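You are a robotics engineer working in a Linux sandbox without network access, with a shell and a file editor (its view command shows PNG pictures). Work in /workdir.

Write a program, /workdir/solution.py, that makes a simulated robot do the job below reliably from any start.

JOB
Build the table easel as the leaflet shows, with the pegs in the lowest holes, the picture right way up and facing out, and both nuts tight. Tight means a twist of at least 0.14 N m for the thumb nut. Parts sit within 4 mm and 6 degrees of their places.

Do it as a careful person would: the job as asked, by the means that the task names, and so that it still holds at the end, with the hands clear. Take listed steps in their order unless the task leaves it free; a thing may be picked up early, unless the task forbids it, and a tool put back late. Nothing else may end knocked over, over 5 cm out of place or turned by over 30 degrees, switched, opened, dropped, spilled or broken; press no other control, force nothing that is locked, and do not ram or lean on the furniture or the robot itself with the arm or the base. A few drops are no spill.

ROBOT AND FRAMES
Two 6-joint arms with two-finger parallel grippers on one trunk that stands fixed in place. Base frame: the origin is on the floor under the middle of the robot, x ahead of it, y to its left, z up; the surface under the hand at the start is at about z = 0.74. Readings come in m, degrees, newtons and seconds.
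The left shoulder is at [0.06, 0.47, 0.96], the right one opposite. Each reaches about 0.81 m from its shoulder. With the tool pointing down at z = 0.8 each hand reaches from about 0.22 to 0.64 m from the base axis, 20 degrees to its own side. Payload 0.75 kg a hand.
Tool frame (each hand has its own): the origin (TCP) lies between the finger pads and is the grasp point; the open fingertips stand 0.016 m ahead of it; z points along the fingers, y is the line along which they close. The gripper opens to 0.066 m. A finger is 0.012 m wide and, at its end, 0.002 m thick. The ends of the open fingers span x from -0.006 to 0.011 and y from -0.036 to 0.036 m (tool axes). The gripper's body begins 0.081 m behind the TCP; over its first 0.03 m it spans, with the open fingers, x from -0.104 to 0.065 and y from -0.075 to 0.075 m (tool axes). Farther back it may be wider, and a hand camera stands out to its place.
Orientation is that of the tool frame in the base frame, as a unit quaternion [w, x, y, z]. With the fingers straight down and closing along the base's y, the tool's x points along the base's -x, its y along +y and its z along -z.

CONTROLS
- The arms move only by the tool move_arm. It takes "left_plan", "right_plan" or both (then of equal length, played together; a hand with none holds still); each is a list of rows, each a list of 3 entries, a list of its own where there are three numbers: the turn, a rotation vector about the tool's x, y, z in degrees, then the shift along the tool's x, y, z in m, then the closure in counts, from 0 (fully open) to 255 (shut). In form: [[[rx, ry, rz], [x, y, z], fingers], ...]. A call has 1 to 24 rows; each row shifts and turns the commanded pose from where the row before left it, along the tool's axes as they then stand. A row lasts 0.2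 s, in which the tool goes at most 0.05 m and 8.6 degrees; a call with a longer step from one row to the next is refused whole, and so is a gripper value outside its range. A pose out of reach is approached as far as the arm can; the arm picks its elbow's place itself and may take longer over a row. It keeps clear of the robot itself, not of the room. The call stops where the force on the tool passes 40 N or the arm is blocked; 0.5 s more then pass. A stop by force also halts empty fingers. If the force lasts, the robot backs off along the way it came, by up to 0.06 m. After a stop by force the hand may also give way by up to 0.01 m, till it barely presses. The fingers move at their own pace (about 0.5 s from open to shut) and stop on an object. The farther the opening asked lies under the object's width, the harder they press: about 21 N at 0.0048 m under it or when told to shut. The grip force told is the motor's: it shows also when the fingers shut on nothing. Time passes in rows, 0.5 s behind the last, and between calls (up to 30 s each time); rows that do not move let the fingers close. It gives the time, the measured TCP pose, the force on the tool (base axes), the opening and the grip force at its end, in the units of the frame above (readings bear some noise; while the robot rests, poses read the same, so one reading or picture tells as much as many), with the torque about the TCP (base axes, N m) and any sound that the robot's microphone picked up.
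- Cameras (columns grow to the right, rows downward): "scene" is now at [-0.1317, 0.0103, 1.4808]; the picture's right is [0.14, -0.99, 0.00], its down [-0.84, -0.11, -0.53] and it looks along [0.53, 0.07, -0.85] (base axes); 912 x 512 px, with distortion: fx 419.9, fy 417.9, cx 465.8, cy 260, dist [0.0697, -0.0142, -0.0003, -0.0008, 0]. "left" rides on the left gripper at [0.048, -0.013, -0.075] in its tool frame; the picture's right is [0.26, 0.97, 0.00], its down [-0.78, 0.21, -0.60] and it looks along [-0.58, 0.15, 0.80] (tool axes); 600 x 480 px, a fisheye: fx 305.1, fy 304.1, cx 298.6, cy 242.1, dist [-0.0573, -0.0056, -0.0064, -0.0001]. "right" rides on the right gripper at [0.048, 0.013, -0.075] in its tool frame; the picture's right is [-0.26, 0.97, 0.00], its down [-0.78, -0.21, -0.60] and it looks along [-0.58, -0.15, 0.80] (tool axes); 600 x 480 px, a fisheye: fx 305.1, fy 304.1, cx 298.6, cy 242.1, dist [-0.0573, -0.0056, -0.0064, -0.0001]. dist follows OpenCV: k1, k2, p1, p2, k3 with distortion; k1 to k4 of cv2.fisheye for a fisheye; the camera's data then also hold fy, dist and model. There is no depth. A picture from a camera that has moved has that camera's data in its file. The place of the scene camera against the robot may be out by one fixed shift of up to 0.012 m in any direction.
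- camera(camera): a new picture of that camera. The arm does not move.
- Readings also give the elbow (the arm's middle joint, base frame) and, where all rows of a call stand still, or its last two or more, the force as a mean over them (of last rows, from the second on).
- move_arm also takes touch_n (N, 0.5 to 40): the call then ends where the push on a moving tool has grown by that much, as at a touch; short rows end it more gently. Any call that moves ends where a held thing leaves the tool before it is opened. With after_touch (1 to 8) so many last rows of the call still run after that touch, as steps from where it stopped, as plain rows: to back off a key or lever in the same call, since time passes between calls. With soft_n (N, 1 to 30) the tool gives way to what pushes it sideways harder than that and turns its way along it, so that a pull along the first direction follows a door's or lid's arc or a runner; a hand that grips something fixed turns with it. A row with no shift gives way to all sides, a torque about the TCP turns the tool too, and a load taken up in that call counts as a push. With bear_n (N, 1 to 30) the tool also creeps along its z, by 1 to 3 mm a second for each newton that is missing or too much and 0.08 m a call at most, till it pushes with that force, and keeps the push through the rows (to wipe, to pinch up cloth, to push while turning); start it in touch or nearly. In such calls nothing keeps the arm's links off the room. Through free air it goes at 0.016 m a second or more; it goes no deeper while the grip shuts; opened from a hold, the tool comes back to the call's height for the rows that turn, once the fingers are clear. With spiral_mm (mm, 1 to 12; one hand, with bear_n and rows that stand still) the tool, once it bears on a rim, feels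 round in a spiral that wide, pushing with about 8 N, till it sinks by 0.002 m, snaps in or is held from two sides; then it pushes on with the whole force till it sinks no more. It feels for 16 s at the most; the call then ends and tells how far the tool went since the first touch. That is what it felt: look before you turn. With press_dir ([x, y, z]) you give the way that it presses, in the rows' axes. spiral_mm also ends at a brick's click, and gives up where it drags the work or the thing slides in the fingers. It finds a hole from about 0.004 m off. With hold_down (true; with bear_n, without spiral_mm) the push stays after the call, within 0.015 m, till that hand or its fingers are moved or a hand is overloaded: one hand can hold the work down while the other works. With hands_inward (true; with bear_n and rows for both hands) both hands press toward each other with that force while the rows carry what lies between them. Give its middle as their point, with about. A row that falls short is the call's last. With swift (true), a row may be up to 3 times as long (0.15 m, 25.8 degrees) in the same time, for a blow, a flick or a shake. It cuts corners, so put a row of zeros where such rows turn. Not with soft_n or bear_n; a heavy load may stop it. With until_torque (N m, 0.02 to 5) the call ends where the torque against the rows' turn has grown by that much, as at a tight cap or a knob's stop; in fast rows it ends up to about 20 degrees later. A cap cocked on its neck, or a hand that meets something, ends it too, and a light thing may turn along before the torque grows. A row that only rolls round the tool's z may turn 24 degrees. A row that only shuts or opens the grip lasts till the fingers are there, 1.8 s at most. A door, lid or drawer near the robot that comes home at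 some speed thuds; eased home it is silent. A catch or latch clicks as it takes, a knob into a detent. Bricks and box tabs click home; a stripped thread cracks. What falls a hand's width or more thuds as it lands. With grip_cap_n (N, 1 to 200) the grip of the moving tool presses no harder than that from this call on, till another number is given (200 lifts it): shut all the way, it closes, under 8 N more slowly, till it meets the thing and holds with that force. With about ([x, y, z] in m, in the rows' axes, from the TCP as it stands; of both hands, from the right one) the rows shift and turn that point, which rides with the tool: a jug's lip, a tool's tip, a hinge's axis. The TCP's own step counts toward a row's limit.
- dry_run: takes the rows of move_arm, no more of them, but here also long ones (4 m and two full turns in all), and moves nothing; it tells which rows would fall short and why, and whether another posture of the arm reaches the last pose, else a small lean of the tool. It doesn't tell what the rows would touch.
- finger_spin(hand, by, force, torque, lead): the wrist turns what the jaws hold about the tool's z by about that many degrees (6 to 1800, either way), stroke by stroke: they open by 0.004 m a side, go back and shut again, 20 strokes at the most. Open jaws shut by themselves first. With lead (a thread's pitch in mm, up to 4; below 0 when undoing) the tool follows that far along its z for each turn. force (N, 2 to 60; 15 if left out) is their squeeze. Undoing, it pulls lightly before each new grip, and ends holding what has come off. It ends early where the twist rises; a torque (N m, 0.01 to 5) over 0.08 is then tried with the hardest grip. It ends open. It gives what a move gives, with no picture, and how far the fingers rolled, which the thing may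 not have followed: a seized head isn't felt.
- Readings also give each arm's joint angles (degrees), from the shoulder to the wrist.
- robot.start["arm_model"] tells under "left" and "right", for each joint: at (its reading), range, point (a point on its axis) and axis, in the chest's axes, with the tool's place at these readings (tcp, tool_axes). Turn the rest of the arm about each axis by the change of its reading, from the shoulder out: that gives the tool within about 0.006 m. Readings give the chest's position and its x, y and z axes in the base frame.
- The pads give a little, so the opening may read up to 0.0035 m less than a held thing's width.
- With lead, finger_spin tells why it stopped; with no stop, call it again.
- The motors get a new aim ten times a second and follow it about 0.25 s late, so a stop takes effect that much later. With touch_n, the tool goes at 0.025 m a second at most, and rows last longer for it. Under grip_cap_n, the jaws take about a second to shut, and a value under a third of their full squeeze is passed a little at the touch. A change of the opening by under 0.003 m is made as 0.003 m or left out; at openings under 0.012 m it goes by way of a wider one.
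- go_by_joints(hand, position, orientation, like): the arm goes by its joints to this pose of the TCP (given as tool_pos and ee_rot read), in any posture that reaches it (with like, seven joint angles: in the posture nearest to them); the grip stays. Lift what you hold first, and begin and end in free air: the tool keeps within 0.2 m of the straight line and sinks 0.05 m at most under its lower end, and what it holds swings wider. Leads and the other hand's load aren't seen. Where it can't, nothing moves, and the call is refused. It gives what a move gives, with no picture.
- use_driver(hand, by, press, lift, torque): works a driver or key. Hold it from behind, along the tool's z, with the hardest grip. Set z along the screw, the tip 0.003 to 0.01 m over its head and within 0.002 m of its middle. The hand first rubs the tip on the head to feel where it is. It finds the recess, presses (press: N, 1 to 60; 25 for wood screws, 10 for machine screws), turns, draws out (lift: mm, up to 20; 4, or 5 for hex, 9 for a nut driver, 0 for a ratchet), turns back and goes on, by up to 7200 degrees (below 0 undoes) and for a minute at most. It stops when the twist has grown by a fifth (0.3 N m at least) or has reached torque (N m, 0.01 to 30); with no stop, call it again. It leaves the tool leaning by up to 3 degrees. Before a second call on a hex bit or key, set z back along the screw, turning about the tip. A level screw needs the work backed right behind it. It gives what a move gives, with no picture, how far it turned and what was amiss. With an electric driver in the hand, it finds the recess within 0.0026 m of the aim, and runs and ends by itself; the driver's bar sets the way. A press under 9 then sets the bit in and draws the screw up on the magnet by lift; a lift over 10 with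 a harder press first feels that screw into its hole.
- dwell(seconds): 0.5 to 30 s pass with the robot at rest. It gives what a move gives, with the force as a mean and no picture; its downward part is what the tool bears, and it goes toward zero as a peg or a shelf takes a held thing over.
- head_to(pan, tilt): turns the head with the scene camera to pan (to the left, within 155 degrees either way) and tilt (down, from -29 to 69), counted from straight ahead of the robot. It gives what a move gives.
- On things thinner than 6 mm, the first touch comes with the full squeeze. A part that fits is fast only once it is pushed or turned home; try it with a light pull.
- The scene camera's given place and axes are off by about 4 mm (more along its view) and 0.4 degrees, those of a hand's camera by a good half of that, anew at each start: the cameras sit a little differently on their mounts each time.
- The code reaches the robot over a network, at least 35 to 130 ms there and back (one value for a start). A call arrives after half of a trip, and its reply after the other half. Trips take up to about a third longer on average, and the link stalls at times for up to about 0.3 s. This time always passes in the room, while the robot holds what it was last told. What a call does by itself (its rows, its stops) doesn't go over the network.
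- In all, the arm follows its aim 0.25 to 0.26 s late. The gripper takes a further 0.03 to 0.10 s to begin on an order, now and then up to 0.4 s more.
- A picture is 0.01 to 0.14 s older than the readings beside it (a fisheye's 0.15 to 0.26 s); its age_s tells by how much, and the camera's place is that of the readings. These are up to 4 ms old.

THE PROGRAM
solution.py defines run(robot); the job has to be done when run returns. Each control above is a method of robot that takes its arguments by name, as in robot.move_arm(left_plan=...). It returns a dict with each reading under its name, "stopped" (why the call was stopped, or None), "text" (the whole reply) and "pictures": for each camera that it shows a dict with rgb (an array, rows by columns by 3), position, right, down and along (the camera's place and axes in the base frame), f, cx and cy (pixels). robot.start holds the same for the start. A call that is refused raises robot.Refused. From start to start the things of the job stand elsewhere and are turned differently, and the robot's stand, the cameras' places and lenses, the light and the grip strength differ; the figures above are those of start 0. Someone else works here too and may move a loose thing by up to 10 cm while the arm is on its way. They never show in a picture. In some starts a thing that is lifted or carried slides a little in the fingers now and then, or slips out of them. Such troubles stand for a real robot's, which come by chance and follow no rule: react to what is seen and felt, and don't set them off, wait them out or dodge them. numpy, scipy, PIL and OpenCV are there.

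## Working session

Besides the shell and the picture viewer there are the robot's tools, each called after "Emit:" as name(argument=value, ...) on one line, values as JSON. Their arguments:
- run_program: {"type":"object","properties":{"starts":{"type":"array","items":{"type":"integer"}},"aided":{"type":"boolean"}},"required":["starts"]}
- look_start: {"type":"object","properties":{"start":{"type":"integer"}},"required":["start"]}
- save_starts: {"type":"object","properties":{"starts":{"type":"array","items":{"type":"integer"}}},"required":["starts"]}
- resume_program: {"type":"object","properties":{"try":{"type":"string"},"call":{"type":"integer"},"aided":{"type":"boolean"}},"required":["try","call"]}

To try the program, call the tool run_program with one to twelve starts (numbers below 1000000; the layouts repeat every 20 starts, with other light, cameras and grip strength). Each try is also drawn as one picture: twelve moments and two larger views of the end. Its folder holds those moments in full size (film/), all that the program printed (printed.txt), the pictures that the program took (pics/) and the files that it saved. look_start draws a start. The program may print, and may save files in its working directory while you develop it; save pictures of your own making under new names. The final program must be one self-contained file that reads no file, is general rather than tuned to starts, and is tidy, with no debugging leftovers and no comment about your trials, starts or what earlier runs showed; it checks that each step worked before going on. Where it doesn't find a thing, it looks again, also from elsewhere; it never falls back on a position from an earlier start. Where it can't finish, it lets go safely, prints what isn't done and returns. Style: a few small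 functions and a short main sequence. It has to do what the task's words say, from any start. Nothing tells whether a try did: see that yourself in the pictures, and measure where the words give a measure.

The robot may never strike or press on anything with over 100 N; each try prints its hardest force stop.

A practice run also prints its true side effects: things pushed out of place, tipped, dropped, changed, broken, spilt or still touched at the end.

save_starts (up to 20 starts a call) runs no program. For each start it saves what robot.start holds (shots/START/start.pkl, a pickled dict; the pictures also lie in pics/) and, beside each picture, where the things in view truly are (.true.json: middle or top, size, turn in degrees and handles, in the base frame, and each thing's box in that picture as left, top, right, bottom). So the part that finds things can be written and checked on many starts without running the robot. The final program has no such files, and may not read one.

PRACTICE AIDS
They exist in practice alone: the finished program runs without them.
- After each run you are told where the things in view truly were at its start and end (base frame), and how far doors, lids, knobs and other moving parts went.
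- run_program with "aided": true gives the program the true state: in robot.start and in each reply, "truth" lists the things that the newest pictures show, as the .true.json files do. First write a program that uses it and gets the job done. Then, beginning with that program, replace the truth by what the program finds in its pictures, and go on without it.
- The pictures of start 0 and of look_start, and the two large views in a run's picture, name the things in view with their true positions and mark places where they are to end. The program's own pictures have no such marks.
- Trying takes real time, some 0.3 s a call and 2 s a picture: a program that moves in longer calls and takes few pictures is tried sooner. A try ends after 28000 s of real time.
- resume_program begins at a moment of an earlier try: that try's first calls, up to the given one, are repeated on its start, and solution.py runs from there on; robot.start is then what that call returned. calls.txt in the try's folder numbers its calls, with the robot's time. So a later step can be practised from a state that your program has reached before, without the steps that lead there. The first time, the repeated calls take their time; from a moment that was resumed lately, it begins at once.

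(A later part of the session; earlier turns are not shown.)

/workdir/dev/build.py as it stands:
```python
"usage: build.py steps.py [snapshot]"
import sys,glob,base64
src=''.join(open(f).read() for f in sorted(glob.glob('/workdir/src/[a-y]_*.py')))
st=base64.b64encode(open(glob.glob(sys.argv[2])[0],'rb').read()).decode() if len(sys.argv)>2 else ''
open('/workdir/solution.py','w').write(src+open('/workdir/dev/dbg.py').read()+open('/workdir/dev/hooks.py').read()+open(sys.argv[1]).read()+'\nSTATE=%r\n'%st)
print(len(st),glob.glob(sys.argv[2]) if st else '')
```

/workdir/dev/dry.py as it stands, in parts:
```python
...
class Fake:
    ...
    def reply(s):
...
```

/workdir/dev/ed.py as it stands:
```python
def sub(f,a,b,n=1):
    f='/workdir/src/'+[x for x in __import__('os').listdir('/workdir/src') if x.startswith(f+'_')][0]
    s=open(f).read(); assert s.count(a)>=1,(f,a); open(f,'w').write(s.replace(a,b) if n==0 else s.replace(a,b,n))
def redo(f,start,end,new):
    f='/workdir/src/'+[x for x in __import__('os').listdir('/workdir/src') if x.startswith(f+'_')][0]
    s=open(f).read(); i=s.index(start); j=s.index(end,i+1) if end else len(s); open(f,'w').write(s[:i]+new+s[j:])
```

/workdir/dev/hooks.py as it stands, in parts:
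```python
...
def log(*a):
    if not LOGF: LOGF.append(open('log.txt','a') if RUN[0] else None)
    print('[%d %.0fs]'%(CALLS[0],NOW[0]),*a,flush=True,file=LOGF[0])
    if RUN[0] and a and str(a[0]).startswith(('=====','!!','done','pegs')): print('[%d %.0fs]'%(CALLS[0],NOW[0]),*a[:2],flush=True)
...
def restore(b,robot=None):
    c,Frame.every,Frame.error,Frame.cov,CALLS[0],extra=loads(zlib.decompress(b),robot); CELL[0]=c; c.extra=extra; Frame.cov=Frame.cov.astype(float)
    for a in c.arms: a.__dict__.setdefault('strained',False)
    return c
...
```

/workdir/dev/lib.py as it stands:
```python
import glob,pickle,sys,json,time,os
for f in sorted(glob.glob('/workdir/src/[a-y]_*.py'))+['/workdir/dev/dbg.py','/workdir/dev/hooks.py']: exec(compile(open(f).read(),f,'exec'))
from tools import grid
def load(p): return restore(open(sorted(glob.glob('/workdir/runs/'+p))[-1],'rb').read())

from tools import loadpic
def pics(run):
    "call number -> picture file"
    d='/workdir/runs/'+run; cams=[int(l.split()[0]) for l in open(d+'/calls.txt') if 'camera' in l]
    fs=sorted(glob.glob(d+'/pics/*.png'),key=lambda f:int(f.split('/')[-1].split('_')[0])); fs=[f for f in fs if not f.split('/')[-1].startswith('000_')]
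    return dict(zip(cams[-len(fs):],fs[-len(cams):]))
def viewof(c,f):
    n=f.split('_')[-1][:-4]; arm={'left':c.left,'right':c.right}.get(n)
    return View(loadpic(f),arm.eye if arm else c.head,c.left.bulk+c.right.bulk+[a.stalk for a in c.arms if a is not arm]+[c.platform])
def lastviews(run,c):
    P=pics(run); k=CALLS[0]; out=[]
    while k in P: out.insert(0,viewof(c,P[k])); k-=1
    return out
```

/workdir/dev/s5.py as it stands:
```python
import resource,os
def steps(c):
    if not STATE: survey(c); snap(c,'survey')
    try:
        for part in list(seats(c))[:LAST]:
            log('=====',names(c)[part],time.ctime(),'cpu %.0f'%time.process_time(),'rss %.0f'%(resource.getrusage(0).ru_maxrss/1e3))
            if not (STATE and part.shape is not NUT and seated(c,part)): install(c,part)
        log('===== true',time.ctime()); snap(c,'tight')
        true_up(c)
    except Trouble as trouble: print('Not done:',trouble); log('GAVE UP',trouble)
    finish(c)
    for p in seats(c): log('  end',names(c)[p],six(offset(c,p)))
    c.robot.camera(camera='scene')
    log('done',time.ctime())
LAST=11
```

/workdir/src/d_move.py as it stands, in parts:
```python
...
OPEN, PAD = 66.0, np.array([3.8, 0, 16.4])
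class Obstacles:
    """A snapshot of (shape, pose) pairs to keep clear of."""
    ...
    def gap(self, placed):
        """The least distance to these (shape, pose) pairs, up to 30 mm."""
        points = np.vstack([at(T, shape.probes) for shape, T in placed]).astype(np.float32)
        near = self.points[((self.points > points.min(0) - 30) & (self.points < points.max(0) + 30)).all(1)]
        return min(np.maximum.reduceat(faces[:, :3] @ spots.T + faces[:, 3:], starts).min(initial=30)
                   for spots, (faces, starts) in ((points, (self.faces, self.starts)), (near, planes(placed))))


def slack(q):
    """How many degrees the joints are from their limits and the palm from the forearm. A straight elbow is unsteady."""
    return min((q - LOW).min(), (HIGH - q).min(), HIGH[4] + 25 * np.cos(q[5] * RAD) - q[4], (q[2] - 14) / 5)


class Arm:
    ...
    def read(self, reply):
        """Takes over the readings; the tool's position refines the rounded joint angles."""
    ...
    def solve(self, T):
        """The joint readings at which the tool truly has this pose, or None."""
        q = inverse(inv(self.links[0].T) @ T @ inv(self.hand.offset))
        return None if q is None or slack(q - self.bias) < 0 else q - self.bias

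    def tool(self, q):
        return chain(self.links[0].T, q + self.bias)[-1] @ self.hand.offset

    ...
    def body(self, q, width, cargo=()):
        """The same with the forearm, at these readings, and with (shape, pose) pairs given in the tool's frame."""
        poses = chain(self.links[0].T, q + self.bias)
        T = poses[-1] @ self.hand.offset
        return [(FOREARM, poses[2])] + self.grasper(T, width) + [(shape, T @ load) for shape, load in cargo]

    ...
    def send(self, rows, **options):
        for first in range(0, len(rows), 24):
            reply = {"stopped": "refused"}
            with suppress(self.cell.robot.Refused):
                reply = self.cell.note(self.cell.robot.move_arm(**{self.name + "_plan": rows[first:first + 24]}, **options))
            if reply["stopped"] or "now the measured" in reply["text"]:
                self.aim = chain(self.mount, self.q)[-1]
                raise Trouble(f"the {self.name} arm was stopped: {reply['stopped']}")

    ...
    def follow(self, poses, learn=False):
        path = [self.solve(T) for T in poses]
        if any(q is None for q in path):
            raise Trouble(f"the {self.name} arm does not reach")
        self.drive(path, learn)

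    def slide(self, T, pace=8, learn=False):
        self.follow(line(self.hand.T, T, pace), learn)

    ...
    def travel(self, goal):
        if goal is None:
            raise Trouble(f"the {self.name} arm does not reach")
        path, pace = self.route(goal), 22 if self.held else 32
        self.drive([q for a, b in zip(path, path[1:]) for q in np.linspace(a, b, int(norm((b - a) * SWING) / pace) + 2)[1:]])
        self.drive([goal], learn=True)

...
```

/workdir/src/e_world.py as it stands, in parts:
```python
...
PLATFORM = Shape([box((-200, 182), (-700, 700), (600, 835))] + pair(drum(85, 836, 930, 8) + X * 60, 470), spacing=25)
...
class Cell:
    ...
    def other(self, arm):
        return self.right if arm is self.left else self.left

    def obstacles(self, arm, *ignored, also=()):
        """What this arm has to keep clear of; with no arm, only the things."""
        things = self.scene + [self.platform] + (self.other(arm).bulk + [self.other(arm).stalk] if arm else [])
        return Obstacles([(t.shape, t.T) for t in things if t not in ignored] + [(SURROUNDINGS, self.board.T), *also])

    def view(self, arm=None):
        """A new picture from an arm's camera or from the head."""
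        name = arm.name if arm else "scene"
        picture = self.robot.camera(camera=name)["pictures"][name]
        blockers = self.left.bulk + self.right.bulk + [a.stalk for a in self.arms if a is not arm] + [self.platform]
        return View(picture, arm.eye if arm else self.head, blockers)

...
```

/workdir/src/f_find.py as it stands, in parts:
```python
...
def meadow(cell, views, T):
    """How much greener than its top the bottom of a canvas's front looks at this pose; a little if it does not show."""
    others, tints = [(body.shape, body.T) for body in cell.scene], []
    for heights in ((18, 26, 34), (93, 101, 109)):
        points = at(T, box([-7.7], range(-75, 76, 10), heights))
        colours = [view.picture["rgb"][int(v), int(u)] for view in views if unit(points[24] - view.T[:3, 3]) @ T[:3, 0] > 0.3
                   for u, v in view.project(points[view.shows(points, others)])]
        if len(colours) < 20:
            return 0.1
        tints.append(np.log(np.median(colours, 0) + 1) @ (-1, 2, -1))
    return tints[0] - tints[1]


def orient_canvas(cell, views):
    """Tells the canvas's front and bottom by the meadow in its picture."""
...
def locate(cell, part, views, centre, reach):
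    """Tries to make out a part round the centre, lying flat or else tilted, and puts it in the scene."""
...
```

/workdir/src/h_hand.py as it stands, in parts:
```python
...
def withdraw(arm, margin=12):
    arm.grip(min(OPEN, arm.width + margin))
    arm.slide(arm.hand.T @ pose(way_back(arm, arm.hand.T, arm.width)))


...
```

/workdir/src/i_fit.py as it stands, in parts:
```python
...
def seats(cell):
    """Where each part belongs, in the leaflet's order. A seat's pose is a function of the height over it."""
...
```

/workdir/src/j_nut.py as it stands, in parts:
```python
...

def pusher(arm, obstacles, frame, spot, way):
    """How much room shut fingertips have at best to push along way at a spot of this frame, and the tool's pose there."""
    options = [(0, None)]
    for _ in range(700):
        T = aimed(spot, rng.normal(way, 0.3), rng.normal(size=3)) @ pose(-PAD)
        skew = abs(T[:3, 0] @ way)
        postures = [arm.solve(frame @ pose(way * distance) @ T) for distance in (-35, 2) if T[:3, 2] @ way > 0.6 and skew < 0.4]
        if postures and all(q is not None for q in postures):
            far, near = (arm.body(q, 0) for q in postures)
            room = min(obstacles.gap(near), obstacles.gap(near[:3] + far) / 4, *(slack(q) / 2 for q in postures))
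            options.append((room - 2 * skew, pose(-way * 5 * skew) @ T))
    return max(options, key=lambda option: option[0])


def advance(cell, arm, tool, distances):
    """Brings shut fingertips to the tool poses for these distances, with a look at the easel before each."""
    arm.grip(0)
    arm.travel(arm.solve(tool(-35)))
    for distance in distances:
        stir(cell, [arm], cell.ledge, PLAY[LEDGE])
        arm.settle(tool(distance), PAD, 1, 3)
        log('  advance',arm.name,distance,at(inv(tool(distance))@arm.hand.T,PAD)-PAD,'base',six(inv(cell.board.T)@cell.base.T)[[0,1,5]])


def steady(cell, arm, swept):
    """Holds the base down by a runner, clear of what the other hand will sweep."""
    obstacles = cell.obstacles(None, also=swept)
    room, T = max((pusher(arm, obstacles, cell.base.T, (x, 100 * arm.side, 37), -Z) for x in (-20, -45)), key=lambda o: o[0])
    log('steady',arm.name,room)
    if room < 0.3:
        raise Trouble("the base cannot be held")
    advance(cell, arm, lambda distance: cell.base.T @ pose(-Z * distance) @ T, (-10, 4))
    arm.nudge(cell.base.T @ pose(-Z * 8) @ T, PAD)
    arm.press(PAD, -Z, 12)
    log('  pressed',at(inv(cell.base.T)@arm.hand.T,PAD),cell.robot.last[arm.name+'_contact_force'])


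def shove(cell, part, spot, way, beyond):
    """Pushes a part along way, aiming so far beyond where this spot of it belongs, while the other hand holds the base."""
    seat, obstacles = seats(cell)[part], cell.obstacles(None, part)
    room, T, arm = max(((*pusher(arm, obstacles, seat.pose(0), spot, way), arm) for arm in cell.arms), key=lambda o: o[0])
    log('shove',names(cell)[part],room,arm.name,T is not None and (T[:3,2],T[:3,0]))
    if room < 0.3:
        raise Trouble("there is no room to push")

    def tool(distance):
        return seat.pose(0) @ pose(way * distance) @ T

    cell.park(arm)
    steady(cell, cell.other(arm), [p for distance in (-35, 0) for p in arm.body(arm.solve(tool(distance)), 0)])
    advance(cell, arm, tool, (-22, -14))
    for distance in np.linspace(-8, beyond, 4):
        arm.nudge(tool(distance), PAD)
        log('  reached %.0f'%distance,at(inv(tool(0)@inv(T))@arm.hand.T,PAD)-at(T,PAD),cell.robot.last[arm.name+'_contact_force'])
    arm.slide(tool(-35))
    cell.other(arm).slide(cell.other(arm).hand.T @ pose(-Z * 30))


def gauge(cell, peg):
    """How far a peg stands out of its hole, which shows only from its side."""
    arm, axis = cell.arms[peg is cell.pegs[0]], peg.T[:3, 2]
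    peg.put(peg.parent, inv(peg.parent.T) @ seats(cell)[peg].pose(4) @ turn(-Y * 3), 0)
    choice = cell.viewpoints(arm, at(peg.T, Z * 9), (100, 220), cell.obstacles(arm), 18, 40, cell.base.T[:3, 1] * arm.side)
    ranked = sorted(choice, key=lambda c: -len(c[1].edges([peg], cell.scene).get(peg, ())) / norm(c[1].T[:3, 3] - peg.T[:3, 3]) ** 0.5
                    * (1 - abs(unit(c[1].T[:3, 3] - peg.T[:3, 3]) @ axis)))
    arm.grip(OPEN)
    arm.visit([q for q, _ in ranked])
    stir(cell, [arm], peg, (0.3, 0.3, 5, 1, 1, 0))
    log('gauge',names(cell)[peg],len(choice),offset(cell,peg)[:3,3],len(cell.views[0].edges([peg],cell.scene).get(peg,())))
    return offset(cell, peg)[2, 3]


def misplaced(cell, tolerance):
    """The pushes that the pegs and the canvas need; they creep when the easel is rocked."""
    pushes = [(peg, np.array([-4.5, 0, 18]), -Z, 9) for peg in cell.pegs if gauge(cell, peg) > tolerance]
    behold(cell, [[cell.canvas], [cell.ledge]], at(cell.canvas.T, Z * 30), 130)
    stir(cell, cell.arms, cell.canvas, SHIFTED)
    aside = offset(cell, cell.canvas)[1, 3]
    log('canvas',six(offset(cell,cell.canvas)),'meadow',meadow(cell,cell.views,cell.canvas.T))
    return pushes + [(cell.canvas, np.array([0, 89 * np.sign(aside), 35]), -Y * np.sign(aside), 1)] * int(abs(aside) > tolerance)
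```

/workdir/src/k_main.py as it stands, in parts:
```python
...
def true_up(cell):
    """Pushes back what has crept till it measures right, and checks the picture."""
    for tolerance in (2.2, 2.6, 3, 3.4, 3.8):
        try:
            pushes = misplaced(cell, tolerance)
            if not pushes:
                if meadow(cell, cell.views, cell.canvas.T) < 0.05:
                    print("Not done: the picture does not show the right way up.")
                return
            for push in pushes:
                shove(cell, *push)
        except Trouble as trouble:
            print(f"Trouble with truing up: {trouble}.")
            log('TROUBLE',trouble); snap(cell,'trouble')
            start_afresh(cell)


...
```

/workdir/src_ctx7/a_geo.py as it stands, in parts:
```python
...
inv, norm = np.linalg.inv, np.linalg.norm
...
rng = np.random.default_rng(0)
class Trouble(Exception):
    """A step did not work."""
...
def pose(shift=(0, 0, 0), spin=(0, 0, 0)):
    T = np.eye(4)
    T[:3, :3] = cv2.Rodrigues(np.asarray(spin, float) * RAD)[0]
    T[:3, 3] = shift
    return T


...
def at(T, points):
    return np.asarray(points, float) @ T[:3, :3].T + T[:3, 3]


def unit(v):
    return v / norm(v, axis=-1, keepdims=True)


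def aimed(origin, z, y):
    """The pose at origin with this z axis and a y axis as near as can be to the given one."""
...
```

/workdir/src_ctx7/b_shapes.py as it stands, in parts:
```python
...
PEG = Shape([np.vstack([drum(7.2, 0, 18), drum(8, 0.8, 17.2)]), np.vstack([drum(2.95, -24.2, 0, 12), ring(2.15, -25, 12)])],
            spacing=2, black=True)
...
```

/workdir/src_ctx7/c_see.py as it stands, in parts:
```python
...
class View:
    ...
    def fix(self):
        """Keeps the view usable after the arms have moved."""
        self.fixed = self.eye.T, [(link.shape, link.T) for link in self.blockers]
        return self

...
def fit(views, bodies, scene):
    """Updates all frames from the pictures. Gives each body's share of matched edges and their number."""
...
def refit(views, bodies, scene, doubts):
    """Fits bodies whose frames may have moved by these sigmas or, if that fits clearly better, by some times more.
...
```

```bash
cd /workdir/dev && cat > e4.py <<'EOF'
from ed import *
redo('j','def pusher','\n\ndef advance','''def pusher(arm, obstacles, frame, spot, way):
    """How much room shut fingertips have at best to push along way at a spot of this frame, and the tool's pose there."""
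    trunk = Obstacles([(PLATFORM, pose())])

    def room(T):
        skew = abs(T[:3, 0] @ way)
        postures = [arm.solve(frame @ pose(way * distance) @ T) for distance in (-30, 2) if T[:3, 2] @ way > 0.6 and skew < 0.45]
        if not postures or any(q is None for q in postures):
            return -99
        far, near = (arm.body(q, 0) for q in postures)
        return min(obstacles.gap(near) + 1, obstacles.gap(near[:3] + far) / 3, trunk.gap(far) / 2 - 8,
                   *(slack(q) / 2 for q in postures), 6 - 6 * skew)

    poses = [aimed(spot, rng.normal(way, 0.5), rng.normal(size=3)) @ pose(X * rng.uniform(-3, 3) - PAD) for _ in range(1500)]
    for spread in (8, 4, 2):
        best = sorted(poses, key=room)[-5:]
        poses = best + [pose(spot, rng.normal(0, spread, 3)) @ pose(-np.array(spot)) @ T for T in best * 20]
    return max(((room(T), T) for T in poses), key=lambda option: option[0])
''')
sub('j','tool(-35)','tool(-30)',0)
sub('j','(-35, 0)','(-30, 0)',0)
sub('j','np.array([-4.5, 0, 18])','(-3.5, 0, 18)')
sub('j','np.array([0, 89 * np.sign(aside), 35])','(0, 89 * np.sign(aside), 35)')
sub('j','room < 0.3','room < 0.5',0)
sub('j','(-22, -14)','(-20, -13)',0)
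EOF
python e4.py; cat > z15.py <<'EOF'
from lib import *
def test(c,tag):
    for p in c.pegs: p.shape=PEG
    for k,p in enumerate(c.pegs):
        ob=c.obstacles(None,p); fr=seats(c)[p].pose(0); o=[]; t=time.time()
        for a in c.arms:
            r,T=pusher(a,ob,fr,(-3.5,0,18),-Z)
            if r>-9:
                qs=[a.solve(fr@pose(-Z*d)@T) for d in (-30,2)]; far,near=(a.body(q,0) for q in qs)
                o.append('%s %.1f z%s x%s jaws %.1f bulk %.1f far %.1f slack %.0f %.0f'%(a.name,r,T[:3,2].round(2),T[:3,0].round(1),ob.gap(near[3:]),ob.gap(near[:3]),ob.gap(far),*map(slack,qs)))
        print(tag,c.base.T[:2,3].round(),k,' | '.join(o),'%.1fs'%(time.time()-t))
c=load('026_start2/snap_*_tight.pkl')
b=c.board.T[:2,3]; off=(inv(c.board.T)@c.base.T)[:3,3]; print(b,off)
for x,y in ((339,-50),(339,0),(339,50),(389,-50),(389,50),(439,0),(489,-50),(489,0),(489,50)):
    c.board.nominal=pose(np.r_[np.array([x,y])-c.board.T[:2,3],0])@c.board.nominal; test(c,(x,y))
EOF
OMP_NUM_THREADS=1 python z15.py
```

```text
[337.86 -53.98] [31.67 -3.08  0.07]
(339, -50) [371. -53.] 0 left 0.7 z[-0.22 -0.2  -0.95] x[-1.   0.   0.2] jaws -0.3 bulk 21.4 far 15.9 slack 6 4 | right 1.0 z[-0.26  0.02 -0.97] x[-1.  -0.2  0.3] jaws -0.0 bulk 22.9 far 16.4 slack 21 20 6.3s
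(339, -50) [371. -53.] 1 left 1.0 z[-0.2   0.22 -0.95] x[-1.   0.1  0.2] jaws 0.0 bulk 5.4 far 16.8 slack 12 11 | right 0.8 z[-0.22  0.09 -0.97] x[-1.  -0.2  0.2] jaws -0.2 bulk 21.9 far 15.7 slack 15 14 7.6s
(339, 0) [371.  -3.] 0 left 0.9 z[-0.22  0.03 -0.98] x[-1.  -0.1  0.2] jaws -0.1 bulk 20.1 far 17.0 slack 6 5 | right 1.2 z[-0.24  0.05 -0.97] x[-1.   0.1  0.2] jaws 0.2 bulk 13.7 far 17.2 slack 14 14 7.2s
(339, 0) [371.  -3.] 1 left 1.1 z[-0.22 -0.09 -0.97] x[-1.  -0.1  0.2] jaws 0.1 bulk 17.9 far 16.9 slack 18 18 | right 0.5 z[-0.23  0.1  -0.97] x[-0.9  0.2  0.2] jaws -0.5 bulk 13.7 far 16.0 slack 12 11 6.5s
(339, 50) [371.  47.] 0 left 1.1 z[-0.22 -0.01 -0.98] x[-1.  -0.   0.2] jaws 0.1 bulk 20.0 far 17.4 slack 14 13 | right 1.0 z[-0.23  0.06 -0.97] x[-1.   0.1  0.2] jaws 0.0 bulk 18.7 far 17.2 slack 16 16 6.8s
(339, 50) [371.  47.] 1 left 0.6 z[-0.24  0.02 -0.97] x[-0.9  0.4  0.2] jaws -0.4 bulk 7.6 far 16.1 slack 20 20 | right 1.1 z[-0.2   0.2  -0.96] x[-1.   0.   0.2] jaws 0.1 bulk 20.5 far 16.3 slack 6 4 6.3s
(389, -50) [421. -53.] 0 left 1.6 z[-0.14 -0.32 -0.94] x[-0.3  0.9 -0.3] jaws 0.6 bulk 6.0 far 13.1 slack 6 4 | right 3.0 z[-0.18  0.17 -0.97] x[ 1.  -0.1 -0.2] jaws 2.0 bulk 10.5 far 15.3 slack 21 21 6.4s
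(389, -50) [421. -53.] 1 left 3.4 z[-0.19 -0.03 -0.98] x[ 1.  -0.  -0.2] jaws 2.4 bulk 14.9 far 16.1 slack 15 14 | right 3.3 z[-0.2   0.08 -0.98] x[ 1.  -0.  -0.2] jaws 2.3 bulk 14.0 far 15.6 slack 14 13 6.7s
(389, 50) [421.  47.] 0 left 3.1 z[-0.19 -0.07 -0.98] x[ 1.  -0.  -0.2] jaws 2.1 bulk 14.2 far 17.2 slack 14 13 | right 3.3 z[-0.18  0.15 -0.97] x[ 1.  -0.1 -0.2] jaws 2.3 bulk 10.8 far 15.6 slack 16 16 6.0s
(389, 50) [421.  47.] 1 left 3.4 z[-0.2  -0.01 -0.98] x[ 1.  -0.  -0.2] jaws 2.4 bulk 15.7 far 16.3 slack 20 19 | right 2.4 z[-0.17  0.38 -0.91] x[ 1.  -0.2 -0.3] jaws 1.5 bulk 7.3 far 12.3 slack 9 7 5.5s
(439, 0) [471.  -3.] 0 left 2.4 z[-0.12 -0.22 -0.97] x[-0.1  1.  -0.2] jaws 1.4 bulk 7.6 far 16.0 slack 9 6 | right 3.4 z[-0.17  0.09 -0.98] x[ 1.  -0.  -0.2] jaws 2.4 bulk 10.4 far 15.3 slack 17 17 5.3s
(439, 0) [471.  -3.] 1 left 3.0 z[-0.06 -0.52 -0.85] x[ 0.7  0.6 -0.4] jaws 2.0 bulk 9.4 far 12.4 slack 10 6 | right 3.1 z[-0.2   0.27 -0.94] x[ 1.  -0.1 -0.2] jaws 2.1 bulk 10.5 far 15.6 slack 12 9 5.5s
(489, -50) [521. -53.] 0 left 1.2 z[-0.1  -0.55 -0.83] x[-0.9 -0.2  0.3] jaws 0.2 bulk 5.2 far 9.5 slack 6 3 | right 3.3 z[ 0.1   0.4  -0.91] x[-0.9  0.5  0.1] jaws 2.3 bulk 10.0 far 14.3 slack 14 11 4.5s
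(489, -50) [521. -53.] 1 left 3.6 z[-0.   -0.08 -1.  ] x[-1. -0.  0.] jaws 2.8 bulk 11.1 far 17.5 slack 10 7 | right 3.3 z[-0.18  0.12 -0.98] x[ 1.  -0.1 -0.2] jaws 2.3 bulk 10.1 far 14.9 slack 11 8 4.9s
(489, 0) [521.  -3.] 0 left 1.5 z[-0.12 -0.27 -0.95] x[ 0.3 -0.9  0.2] jaws 0.5 bulk 5.3 far 13.3 slack 8 4 | right 3.5 z[ 0.01  0.03 -1.  ] x[-1. -0. -0.] jaws 2.5 bulk 10.5 far 17.6 slack 15 12 4.7s
(489, 0) [521.  -3.] 1 left 3.5 z[-0.18 -0.08 -0.98] x[ 1.   0.  -0.2] jaws 2.5 bulk 11.7 far 15.9 slack 16 15 | right 2.2 z[-0.17  0.33 -0.93] x[ 1.  -0.1 -0.2] jaws 1.2 bulk 7.8 far 12.6 slack 10 6 5.0s
(489, 50) [521.  47.] 0 left 3.3 z[-0.18 -0.13 -0.97] x[ 1.   0.1 -0.2] jaws 2.3 bulk 10.6 far 14.8 slack 12 9 | right 2.9 z[-0.11 -0.02 -0.99] x[-0. -1.  0.] jaws 2.0 bulk 8.8 far 18.9 slack 10 6 4.8s
(489, 50) [521.  47.] 1 left 3.8 z[-0.01 -0.01 -1.  ] x[-1. -0.  0.] jaws 2.9 bulk 11.4 far 17.2 slack 17 16 | right 1.5 z[-0.19  0.53 -0.83] x[ 0.9 -0.2 -0.3] jaws 0.5 bulk 8.1 far 11.3 slack 7 3 4.5s
```

```bash
cd /workdir/dev && cat > e5.py <<'EOF'
from ed import *
redo('j','    def room(T):','    poses = [aimed','''    def room(T):
        skew, start = abs(T[:3, 0] @ way), frame @ pose(-way * RUN_UP) @ T
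        postures = [arm.solve(P) for P in (start @ BACK, start, frame @ T) if T[:3, 2] @ way > 0.6 and skew < 0.45]
        if not postures or any(q is None for q in postures):
            return -99
        *far, near = (arm.body(q, 0) for q in postures)
        return min(obstacles.gap(near) + 2, obstacles.gap(near[:3] + far[0]) / 2.5, trunk.gap(far[0] + far[1]) / 2 - 9,
                   *(slack(q) / 2 for q in postures), 6 - 6 * skew)

''')
sub('j','def pusher(','RUN_UP, BACK = 14, pose(-Z * 20)\n\n\ndef pusher(')
sub('j','arm.travel(arm.solve(tool(-30)))','arm.travel(arm.solve(tool(-RUN_UP) @ BACK))')
sub('j','T, (-10, 4))','T, (-RUN_UP, 4))')
sub('j','[p for distance in (-30, 0) for p in arm.body(arm.solve(tool(distance)), 0)]','[p for P in (tool(-RUN_UP) @ BACK, tool(0)) for p in arm.body(arm.solve(P), 0)]')
sub('j','advance(cell, arm, tool, (-20, -13))','advance(cell, arm, tool, (-RUN_UP, -RUN_UP))')
sub('j','''    arm.slide(tool(-30))
    cell.other(arm).slide(cell.other(arm).hand.T @ pose(-Z * 30))
''','''    arm.follow([tool(-5), tool(-RUN_UP), tool(-RUN_UP) @ BACK])
    withdraw(cell.other(arm), 0)
''')
EOF
python e5.py; sed -i 's/qs=\[a.solve(fr@pose(-Z\*d)@T) for d in (-30,2)\]/qs=[a.solve(fr@pose(-Z*d)@T) for d in (-14,0)]/; s/for x,y in .*/for x,y in ((339,-50),(339,0),(339,50),(389,-50),(489,50)):/' z15.py; OMP_NUM_THREADS=1 python z15.py; grep -h "!!" ../runs/02[6789]_start*/log.txt | cut -c1-330 | sort | uniq | head -30
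```

```text
[337.86 -53.98] [31.67 -3.08  0.07]
(339, -50) [371. -53.] 0 left 2.4 z[-0.21 -0.21 -0.96] x[-1.  -0.1  0.2] jaws 0.4 bulk 20.6 far 6.0 slack 6 5 | right 2.3 z[-0.23  0.06 -0.97] x[-1.   0.1  0.2] jaws 0.3 bulk 16.5 far 6.6 slack 7 7 6.2s
(339, -50) [371. -53.] 1 left 2.5 z[-0.25  0.04 -0.97] x[-1.  -0.   0.2] jaws 0.5 bulk 15.1 far 6.5 slack 14 14 | right 2.8 z[-0.24 -0.13 -0.96] x[-1.   0.   0.2] jaws 0.8 bulk 19.5 far 6.6 slack 11 11 7.2s
(339, 0) [371.  -3.] 0 left 2.5 z[-0.22 -0.27 -0.94] x[-1.   0.   0.2] jaws 0.5 bulk 19.9 far 6.7 slack 14 14 | right 1.5 z[-0.22  0.01 -0.98] x[-1.   0.1  0.2] jaws -0.5 bulk 12.9 far 4.4 slack 17 18 7.4s
(339, 0) [371.  -3.] 1 left 2.9 z[-0.24 -0.13 -0.96] x[-1.  -0.   0.2] jaws 0.9 bulk 23.0 far 6.5 slack 18 18 | right 2.1 z[-0.21  0.33 -0.92] x[-1.   0.   0.2] jaws 0.1 bulk 16.2 far 6.2 slack 15 14 8.4s
(339, 50) [371.  47.] 0 left 2.5 z[-0.24  0.01 -0.97] x[-1.   0.   0.2] jaws 0.5 bulk 20.6 far 6.6 slack 13 13 | right 2.6 z[-0.24  0.06 -0.97] x[-1.   0.   0.2] jaws 0.6 bulk 19.6 far 6.8 slack 16 16 9.6s
(339, 50) [371.  47.] 1 left 2.5 z[-0.24 -0.13 -0.96] x[-1.  -0.1  0.3] jaws 0.5 bulk 20.4 far 6.5 slack 6 6 | right 2.5 z[-0.21  0.36 -0.91] x[-0.9  0.1  0.3] jaws 0.5 bulk 13.8 far 6.1 slack 12 11 8.1s
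(389, -50) [421. -53.] 0 left 2.8 z[-0.23 -0.3  -0.93] x[ 1.  -0.1 -0.2] jaws 1.0 bulk 15.2 far 6.1 slack 7 6 | right 3.9 z[-0.18 -0.17 -0.97] x[-0.1  1.  -0.2] jaws 1.9 bulk 10.6 far 7.8 slack 18 18 7.7s
(389, -50) [421. -53.] 1 left 4.2 z[-0.2  -0.4  -0.89] x[ 1.   0.  -0.2] jaws 2.4 bulk 10.6 far 7.1 slack 18 18 | right 3.9 z[-0.18  0.09 -0.98] x[0.1 1.  0.1] jaws 1.9 bulk 9.9 far 8.6 slack 14 14 9.6s
(489, 50) [521.  47.] 0 left 4.5 z[-0.17 -0.18 -0.97] x[ 1.  -0.1 -0.2] jaws 2.5 bulk 11.8 far 6.6 slack 11 10 | right 4.7 z[-0.18  0.08 -0.98] x[ 1.   0.  -0.2] jaws 2.7 bulk 13.2 far 6.9 slack 13 12 7.1s
(489, 50) [521.  47.] 1 left 4.8 z[-0.19 -0.13 -0.97] x[ 1.  -0.  -0.2] jaws 2.9 bulk 13.9 far 7.4 slack 18 18 | right 1.8 z[-0.23  0.49 -0.84] x[0.8 0.5 0.1] jaws -0.1 bulk 6.0 far 6.4 slack 5 4 6.9s
[1127 1914s] !! stopped in row 8 (left hand): the force on the tool passed its limit at 46 N (the readings are from after the stop); the commanded pose is now the measured one ['stopped in row 8 (left hand): the force on the tool passed its limit at 46 N (the readings are from after the stop); the commanded pose is now the measu
[1418 2414s] !! stopped in row 2 (left hand): the held thing left the tool; the commanded pose is now the measured one ['stopped in row 2 (left hand): the held thing left the tool; the commanded pose is now the measured one']
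[1500 2553s] !! stopped in row 1 (left hand): the held thing left the tool; the commanded pose is now the measured one ['stopped in row 1 (left hand): the held thing left the tool; the commanded pose is now the measured one']
[1510 2480s] !! None ["right hand out of reach, approached as far as the arm can: row 2 (row 2: the arm would meet the robot's body; short by 0.003 m and 1.0 degrees)"]
[1628 2646s] !! None ["right hand out of reach, approached as far as the arm can: row 1 (row 1: the arm would meet the robot's body; short by 0.004 m and 0.0 degrees)"]
[1629 2647s] !! None ['the right forearm leant on something, up to 16 N']
[1632 2650s] !! None ["right hand out of reach, approached as far as the arm can: row 4 (row 4: the arm would meet the robot's body; short by 0.004 m and 0.0 degrees)", 'the right forearm leant on something, up to 11 N']
[1633 2651s] !! None ['the right wrist leant on something, up to 12 N']
[1636 2654s] !! None ["right hand out of reach, approached as far as the arm can: row 3 (row 3: the arm would meet the robot's body; short by 0.008 m and 0.0 degrees)", 'the right wrist leant on something, up to 21 N']
[1637 2656s] !! None ['the right wrist leant on something, up to 19 N']
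[1640 2662s] !! None ["right hand out of reach, approached as far as the arm can: row 16 (row 16: the arm would meet the robot's body; short by 0.003 m and 0.0 degrees)"]
[1641 2662s] !! None ["right hand out of reach, approached as far as the arm can: row 1 (row 1: the arm would meet the robot's body; short by 0.008 m and 0.0 degrees)"]
[444 685s] !! stopped in row 6 (right hand): the held thing left the tool; the commanded pose is now the measured one ['stopped in row 6 (right hand): the held thing left the tool; the commanded pose is now the measured one']
[740 1159s] !! stopped in row 6 (left hand): the held thing left the tool; the commanded pose is now the measured one ['stopped in row 6 (left hand): the held thing left the tool; the commanded pose is now the measured one']
```

```bash
cd /workdir/dev && python - <<'EOF'
from ed import *
sub('d','''if reply["stopped"] or "now the measured" in reply["text"]:''','''if reply["stopped"] or any(words in reply["text"] for words in ("now the measured", "out of reach")):''')
sub('d','''raise Trouble(f"the {self.name} arm was stopped: {reply['stopped']}")''','''raise Trouble(f"the {self.name} arm fell short: {reply['stopped'] or 'out of reach'}")''')
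sub('j','cell.obstacles(arm), 18, 40','cell.obstacles(arm), 21, 40')
EOF
cat > z16.py <<'EOF'
exec(open('lib.py').read())
import re
def pre(run,k0):
    c=restore(open('/workdir/runs/%s/pre_%04d.pkl'%(run,k0),'rb').read()); arms,groups=c.extra
    P_=pics(run); return c,[viewof(c,P_[k0+1+j]) for j in range(len(arms))],groups
for run in sys.argv[1:]:
    k1=int(glob.glob('/workdir/runs/%s/snap_*_survey.pkl'%run)[0].split('_')[-2])
    pres=sorted(p for p in (int(f[-8:-4]) for f in glob.glob('/workdir/runs/%s/pre_*.pkl'%run)) if p<k1)
    V=[]
    for k0 in pres[-6:]:
        c,views,groups=pre(run,k0)
        for g in groups: refit(views,g[0],c.scene,g[1])
        fit(views,c.scene,c.scene); V+=[v.fix() for v in views]
    print(run,[a.name for a in c.extra[0]],[l.strip() for l in open('/workdir/runs/%s/log.txt'%run) if 'locate ledge' in l][:1])
    t=time.time(); centre=(-100,-265,0); V.sort(key=lambda view:-unit(at(inv(view.T)@c.board.T,centre))[2])
    locate(c,c.ledge,V[:4],centre,70); print('  %.1fs'%(time.time()-t))
    orient_canvas(c,V)
EOF
export OMP_NUM_THREADS=1; ls ../runs/025_start8 | head -5; (python z16.py 026_start{0,1,2,3,5} > /tmp/a.txt 2>&1 &); python z16.py 026_start{7,13,14,15,17} 025_start{8,9,18} 2>&1 | cut -c1-200; cat /tmp/a.txt | cut -c1-200
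```

```text
calls.txt
film
film.png
look_0013.jpg
look_0018.jpg
026_start7 ['right'] ['[67 156s] locate ledge 0.75 [ -82.   -266.22    1.13    0.28    0.33    0.19]']
[66 0s] locate ledge 0.77 [ -82.98 -266.2     1.15    0.25    0.29    0.11]
  8.6s
[66 0s] meadow [np.float64(1.64), 0.1, np.float64(-1.64), 0.1]
026_start13 ['right'] ['[87 201s] locate ledge 0.92 [ -85.88 -265.59   -0.01    0.06   -0.46   -0.04]']
[86 0s] locate ledge 0.92 [ -85.87 -265.6    -0.      0.07   -0.46   -0.04]
  9.3s
[86 0s] meadow [np.float64(1.58), 0.1, np.float64(-1.58), 0.1]
026_start14 ['right'] ['[64 154s] locate ledge 0.88 [-118.97 -298.51    0.13   -0.3     0.1  -176.28]']
[63 0s] locate ledge 0.89 [-117.96 -298.68    0.27   -0.3     0.1  -176.18]
  8.9s
[63 0s] meadow [np.float64(1.6), 0.1, np.float64(-1.6), 0.1]
026_start15 ['right'] ['[91 204s] locate ledge 0.87 [-126.47 -317.93   -0.74    0.6    -0.31  174.39]']
[90 0s] locate ledge 0.87 [-126.33 -318.03   -0.73    0.64   -0.34  174.43]
  9.0s
[90 0s] meadow [np.float64(1.63), 0.1, np.float64(-1.63), 0.1]
026_start17 ['right'] ['[64 143s] locate ledge 0.89 [ -83.96 -266.12    0.32   -0.11   -0.58    0.08]']
[63 0s] locate ledge 0.9 [ -84.38 -266.16    0.37   -0.14   -0.58    0.05]
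  8.4s
[63 0s] meadow [np.float64(1.61), 0.1, np.float64(-1.61), 0.1]
Traceback (most recent call last):
  File "/workdir/dev/z16.py", line 14, in <module>
    print(run,[a.name for a in c.extra[0]],[l.strip() for l in open('/workdir/runs/%s/log.txt'%run) if 'locate ledge' in l][:1])
                                                               ~~~~^^^^^^^^^^^^^^^^^^^^^^^^^^^^^^^^
FileNotFoundError: [Errno 2] No such file or directory: '/workdir/runs/025_start8/log.txt'
026_start0 ['right'] ['[80 195s] locate ledge 0.92 [ -84.79 -265.81   -0.19    0.24   -0.35    0.01]']
[79 0s] locate ledge 0.92 [ -85.4  -265.75   -0.13    0.19   -0.29   -0.03]
  9.0s
[79 0s] meadow [np.float64(1.39), 0.1, np.float64(-1.39), 0.1]
026_start1 ['right'] ['[71 151s] locate ledge 0.9 [ -86.02 -265.76    0.47   -0.07    0.66   -0.02]']
[70 0s] locate ledge 0.91 [ -85.61 -265.84    0.55   -0.06    0.52    0.03]
  9.5s
[70 0s] meadow [np.float64(1.58), 0.1, np.float64(-1.56), 0.1]
026_start2 ['right'] ['[69 161s] locate ledge 0.88 [ -84.53 -265.65    0.05    0.16   -0.28    0.01]']
[68 0s] locate ledge 0.88 [ -85.23 -265.61    0.08    0.13   -0.21   -0.01]
  9.0s
[68 0s] meadow [np.float64(1.54), 0.1, np.float64(-1.54), 0.1]
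026_start3 ['right'] ['[94 193s] locate ledge 0.84 [-136.57 -264.56   -0.03   -0.63   -0.07 -176.5 ]']
[93 0s] locate ledge 0.83 [-137.07 -264.52    0.12   -0.6    -0.15 -176.53]
  9.3s
[93 0s] meadow [np.float64(1.63), 0.1, np.float64(-1.63), 0.1]
026_start5 ['right'] ['[75 174s] locate ledge 0.92 [ -86.09 -265.18   -0.4     0.17   -0.02    0.1 ]']
[74 0s] locate ledge 0.92 [ -86.03 -265.21   -0.3     0.18    0.02    0.1 ]
  8.3s
[74 0s] meadow [np.float64(1.48), 0.1, np.float64(-1.48), 0.1]
```

```bash
cd /workdir/dev && python - <<'EOF'
from ed import *
sub('f','            return 0.1\n','            return 0.4\n')
sub('k','cell.canvas.T) < 0.05','cell.canvas.T) < 0.3')
EOF
export OMP_NUM_THREADS=1; (for s in 026_start0 025_start8; do timeout 280 python dry.py $s > /tmp/dry_$s.txt 2>&1; done &) ; for s in 026_start15 025_start18; do timeout 280 python dry.py $s > /tmp/dry_$s.txt 2>&1; done; sleep 20; for f in /tmp/dry_*.txt; do echo $f; grep  "TROUBLE\|shove\|steady\|swing\|Not done\|Error\|line\|^cpu\| done" $f | cut -c1-170; done
```

```text
/tmp/dry_025_start18.txt
[544 854s] swing right 90.0 lean 48
[745 1186s] swing left 67.5 lean 66
[974 1543s] shove peg0 2.7728028 right (array([-0.17,  0.03, -0.98]), array([ 0.98, -0.02, -0.17]))
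[977 1554s] steady left 5.997335305620404
[1000 1589s] shove peg1 3.3961182 right (array([-0.02,  0.18, -0.98]), array([-1.  ,  0.02,  0.03]))
[1004 1603s] steady left 5.998685396933056
[1027 1638s] shove canvas 5.994070711875252 right (array([ 0.04,  0.95, -0.31]), array([-0.99,  0.  , -0.13]))
[1030 1648s] steady left 5.997019778265682
[1080 1735s] done Mon Dec 28 12:09:33 2026
cpu 137.45629286766052
/tmp/dry_025_start8.txt
[510 771s] swing right 150.0 lean 42
[662 1051s] swing left 127.5 lean 30
[820 1345s] shove peg0 1.0319595 right (array([-0.26, -0.26, -0.93]), array([-0.95, -0.13,  0.3 ]))
[822 1351s] steady left 5.999940127480477
[845 1388s] shove peg1 0.4703369 left (array([-0.27,  0.05, -0.96]), array([-0.96, -0.04,  0.27]))
[845 1388s] TROUBLE there is no room to push
/tmp/dry_026_start0.txt
[521 783s] swing right 105.0 lean 36
[709 1098s] swing left 150.0 lean 30
[843 1348s] shove peg0 1.2754822 right (array([-0.25, -0.23, -0.94]), array([-0.95, -0.15,  0.29]))
[846 1357s] steady left 5.999558604491427
[870 1397s] shove peg1 1.1972046 left (array([-0.25,  0.12, -0.96]), array([-0.97,  0.01,  0.25]))
[873 1404s] steady right 5.996269928132219
[897 1443s] shove canvas 5.999537919622863 right (array([-0.34,  0.93, -0.12]), array([-0.34, -0.  ,  0.94]))
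[900 1452s] steady left 5.998444689046189
[950 1542s] done Mon Dec 28 12:07:49 2026
cpu 187.15049576759338
/tmp/dry_026_start15.txt
[516 755s] swing right 120.0 lean 48
[688 1051s] swing left 90.0 lean 60
[879 1381s] shove peg0 2.487915 right (array([-0.14, -0.05, -0.99]), array([-0.03,  1.  , -0.05]))
[882 1390s] steady left 5.998356080620994
[905 1425s] shove peg1 2.7712402 right (array([-0.17, -0.05, -0.98]), array([ 0.99, -0.01, -0.17]))
[908 1435s] steady left 5.965670509492102
[931 1470s] shove canvas 5.999945217074627 left (array([ 0.04, -1.  , -0.02]), array([0.48, 0.  , 0.88]))
[934 1477s] steady right 5.999464684261384
[987 1590s] done Mon Dec 28 12:07:15 2026
cpu 153.67791628837585
```

```bash
cd /workdir/dev && pkill -f dry.py; python build.py s5.py && python -c "
import ast;ast.parse(open('/workdir/solution.py').read())" && rm -rf ../runs/00* ../runs/01* 2>/dev/null; free -m | head -2
```

```text
0 
               total        used        free      shared  buff/cache   available
Mem:            3984         371        3505          13         354        3613
```

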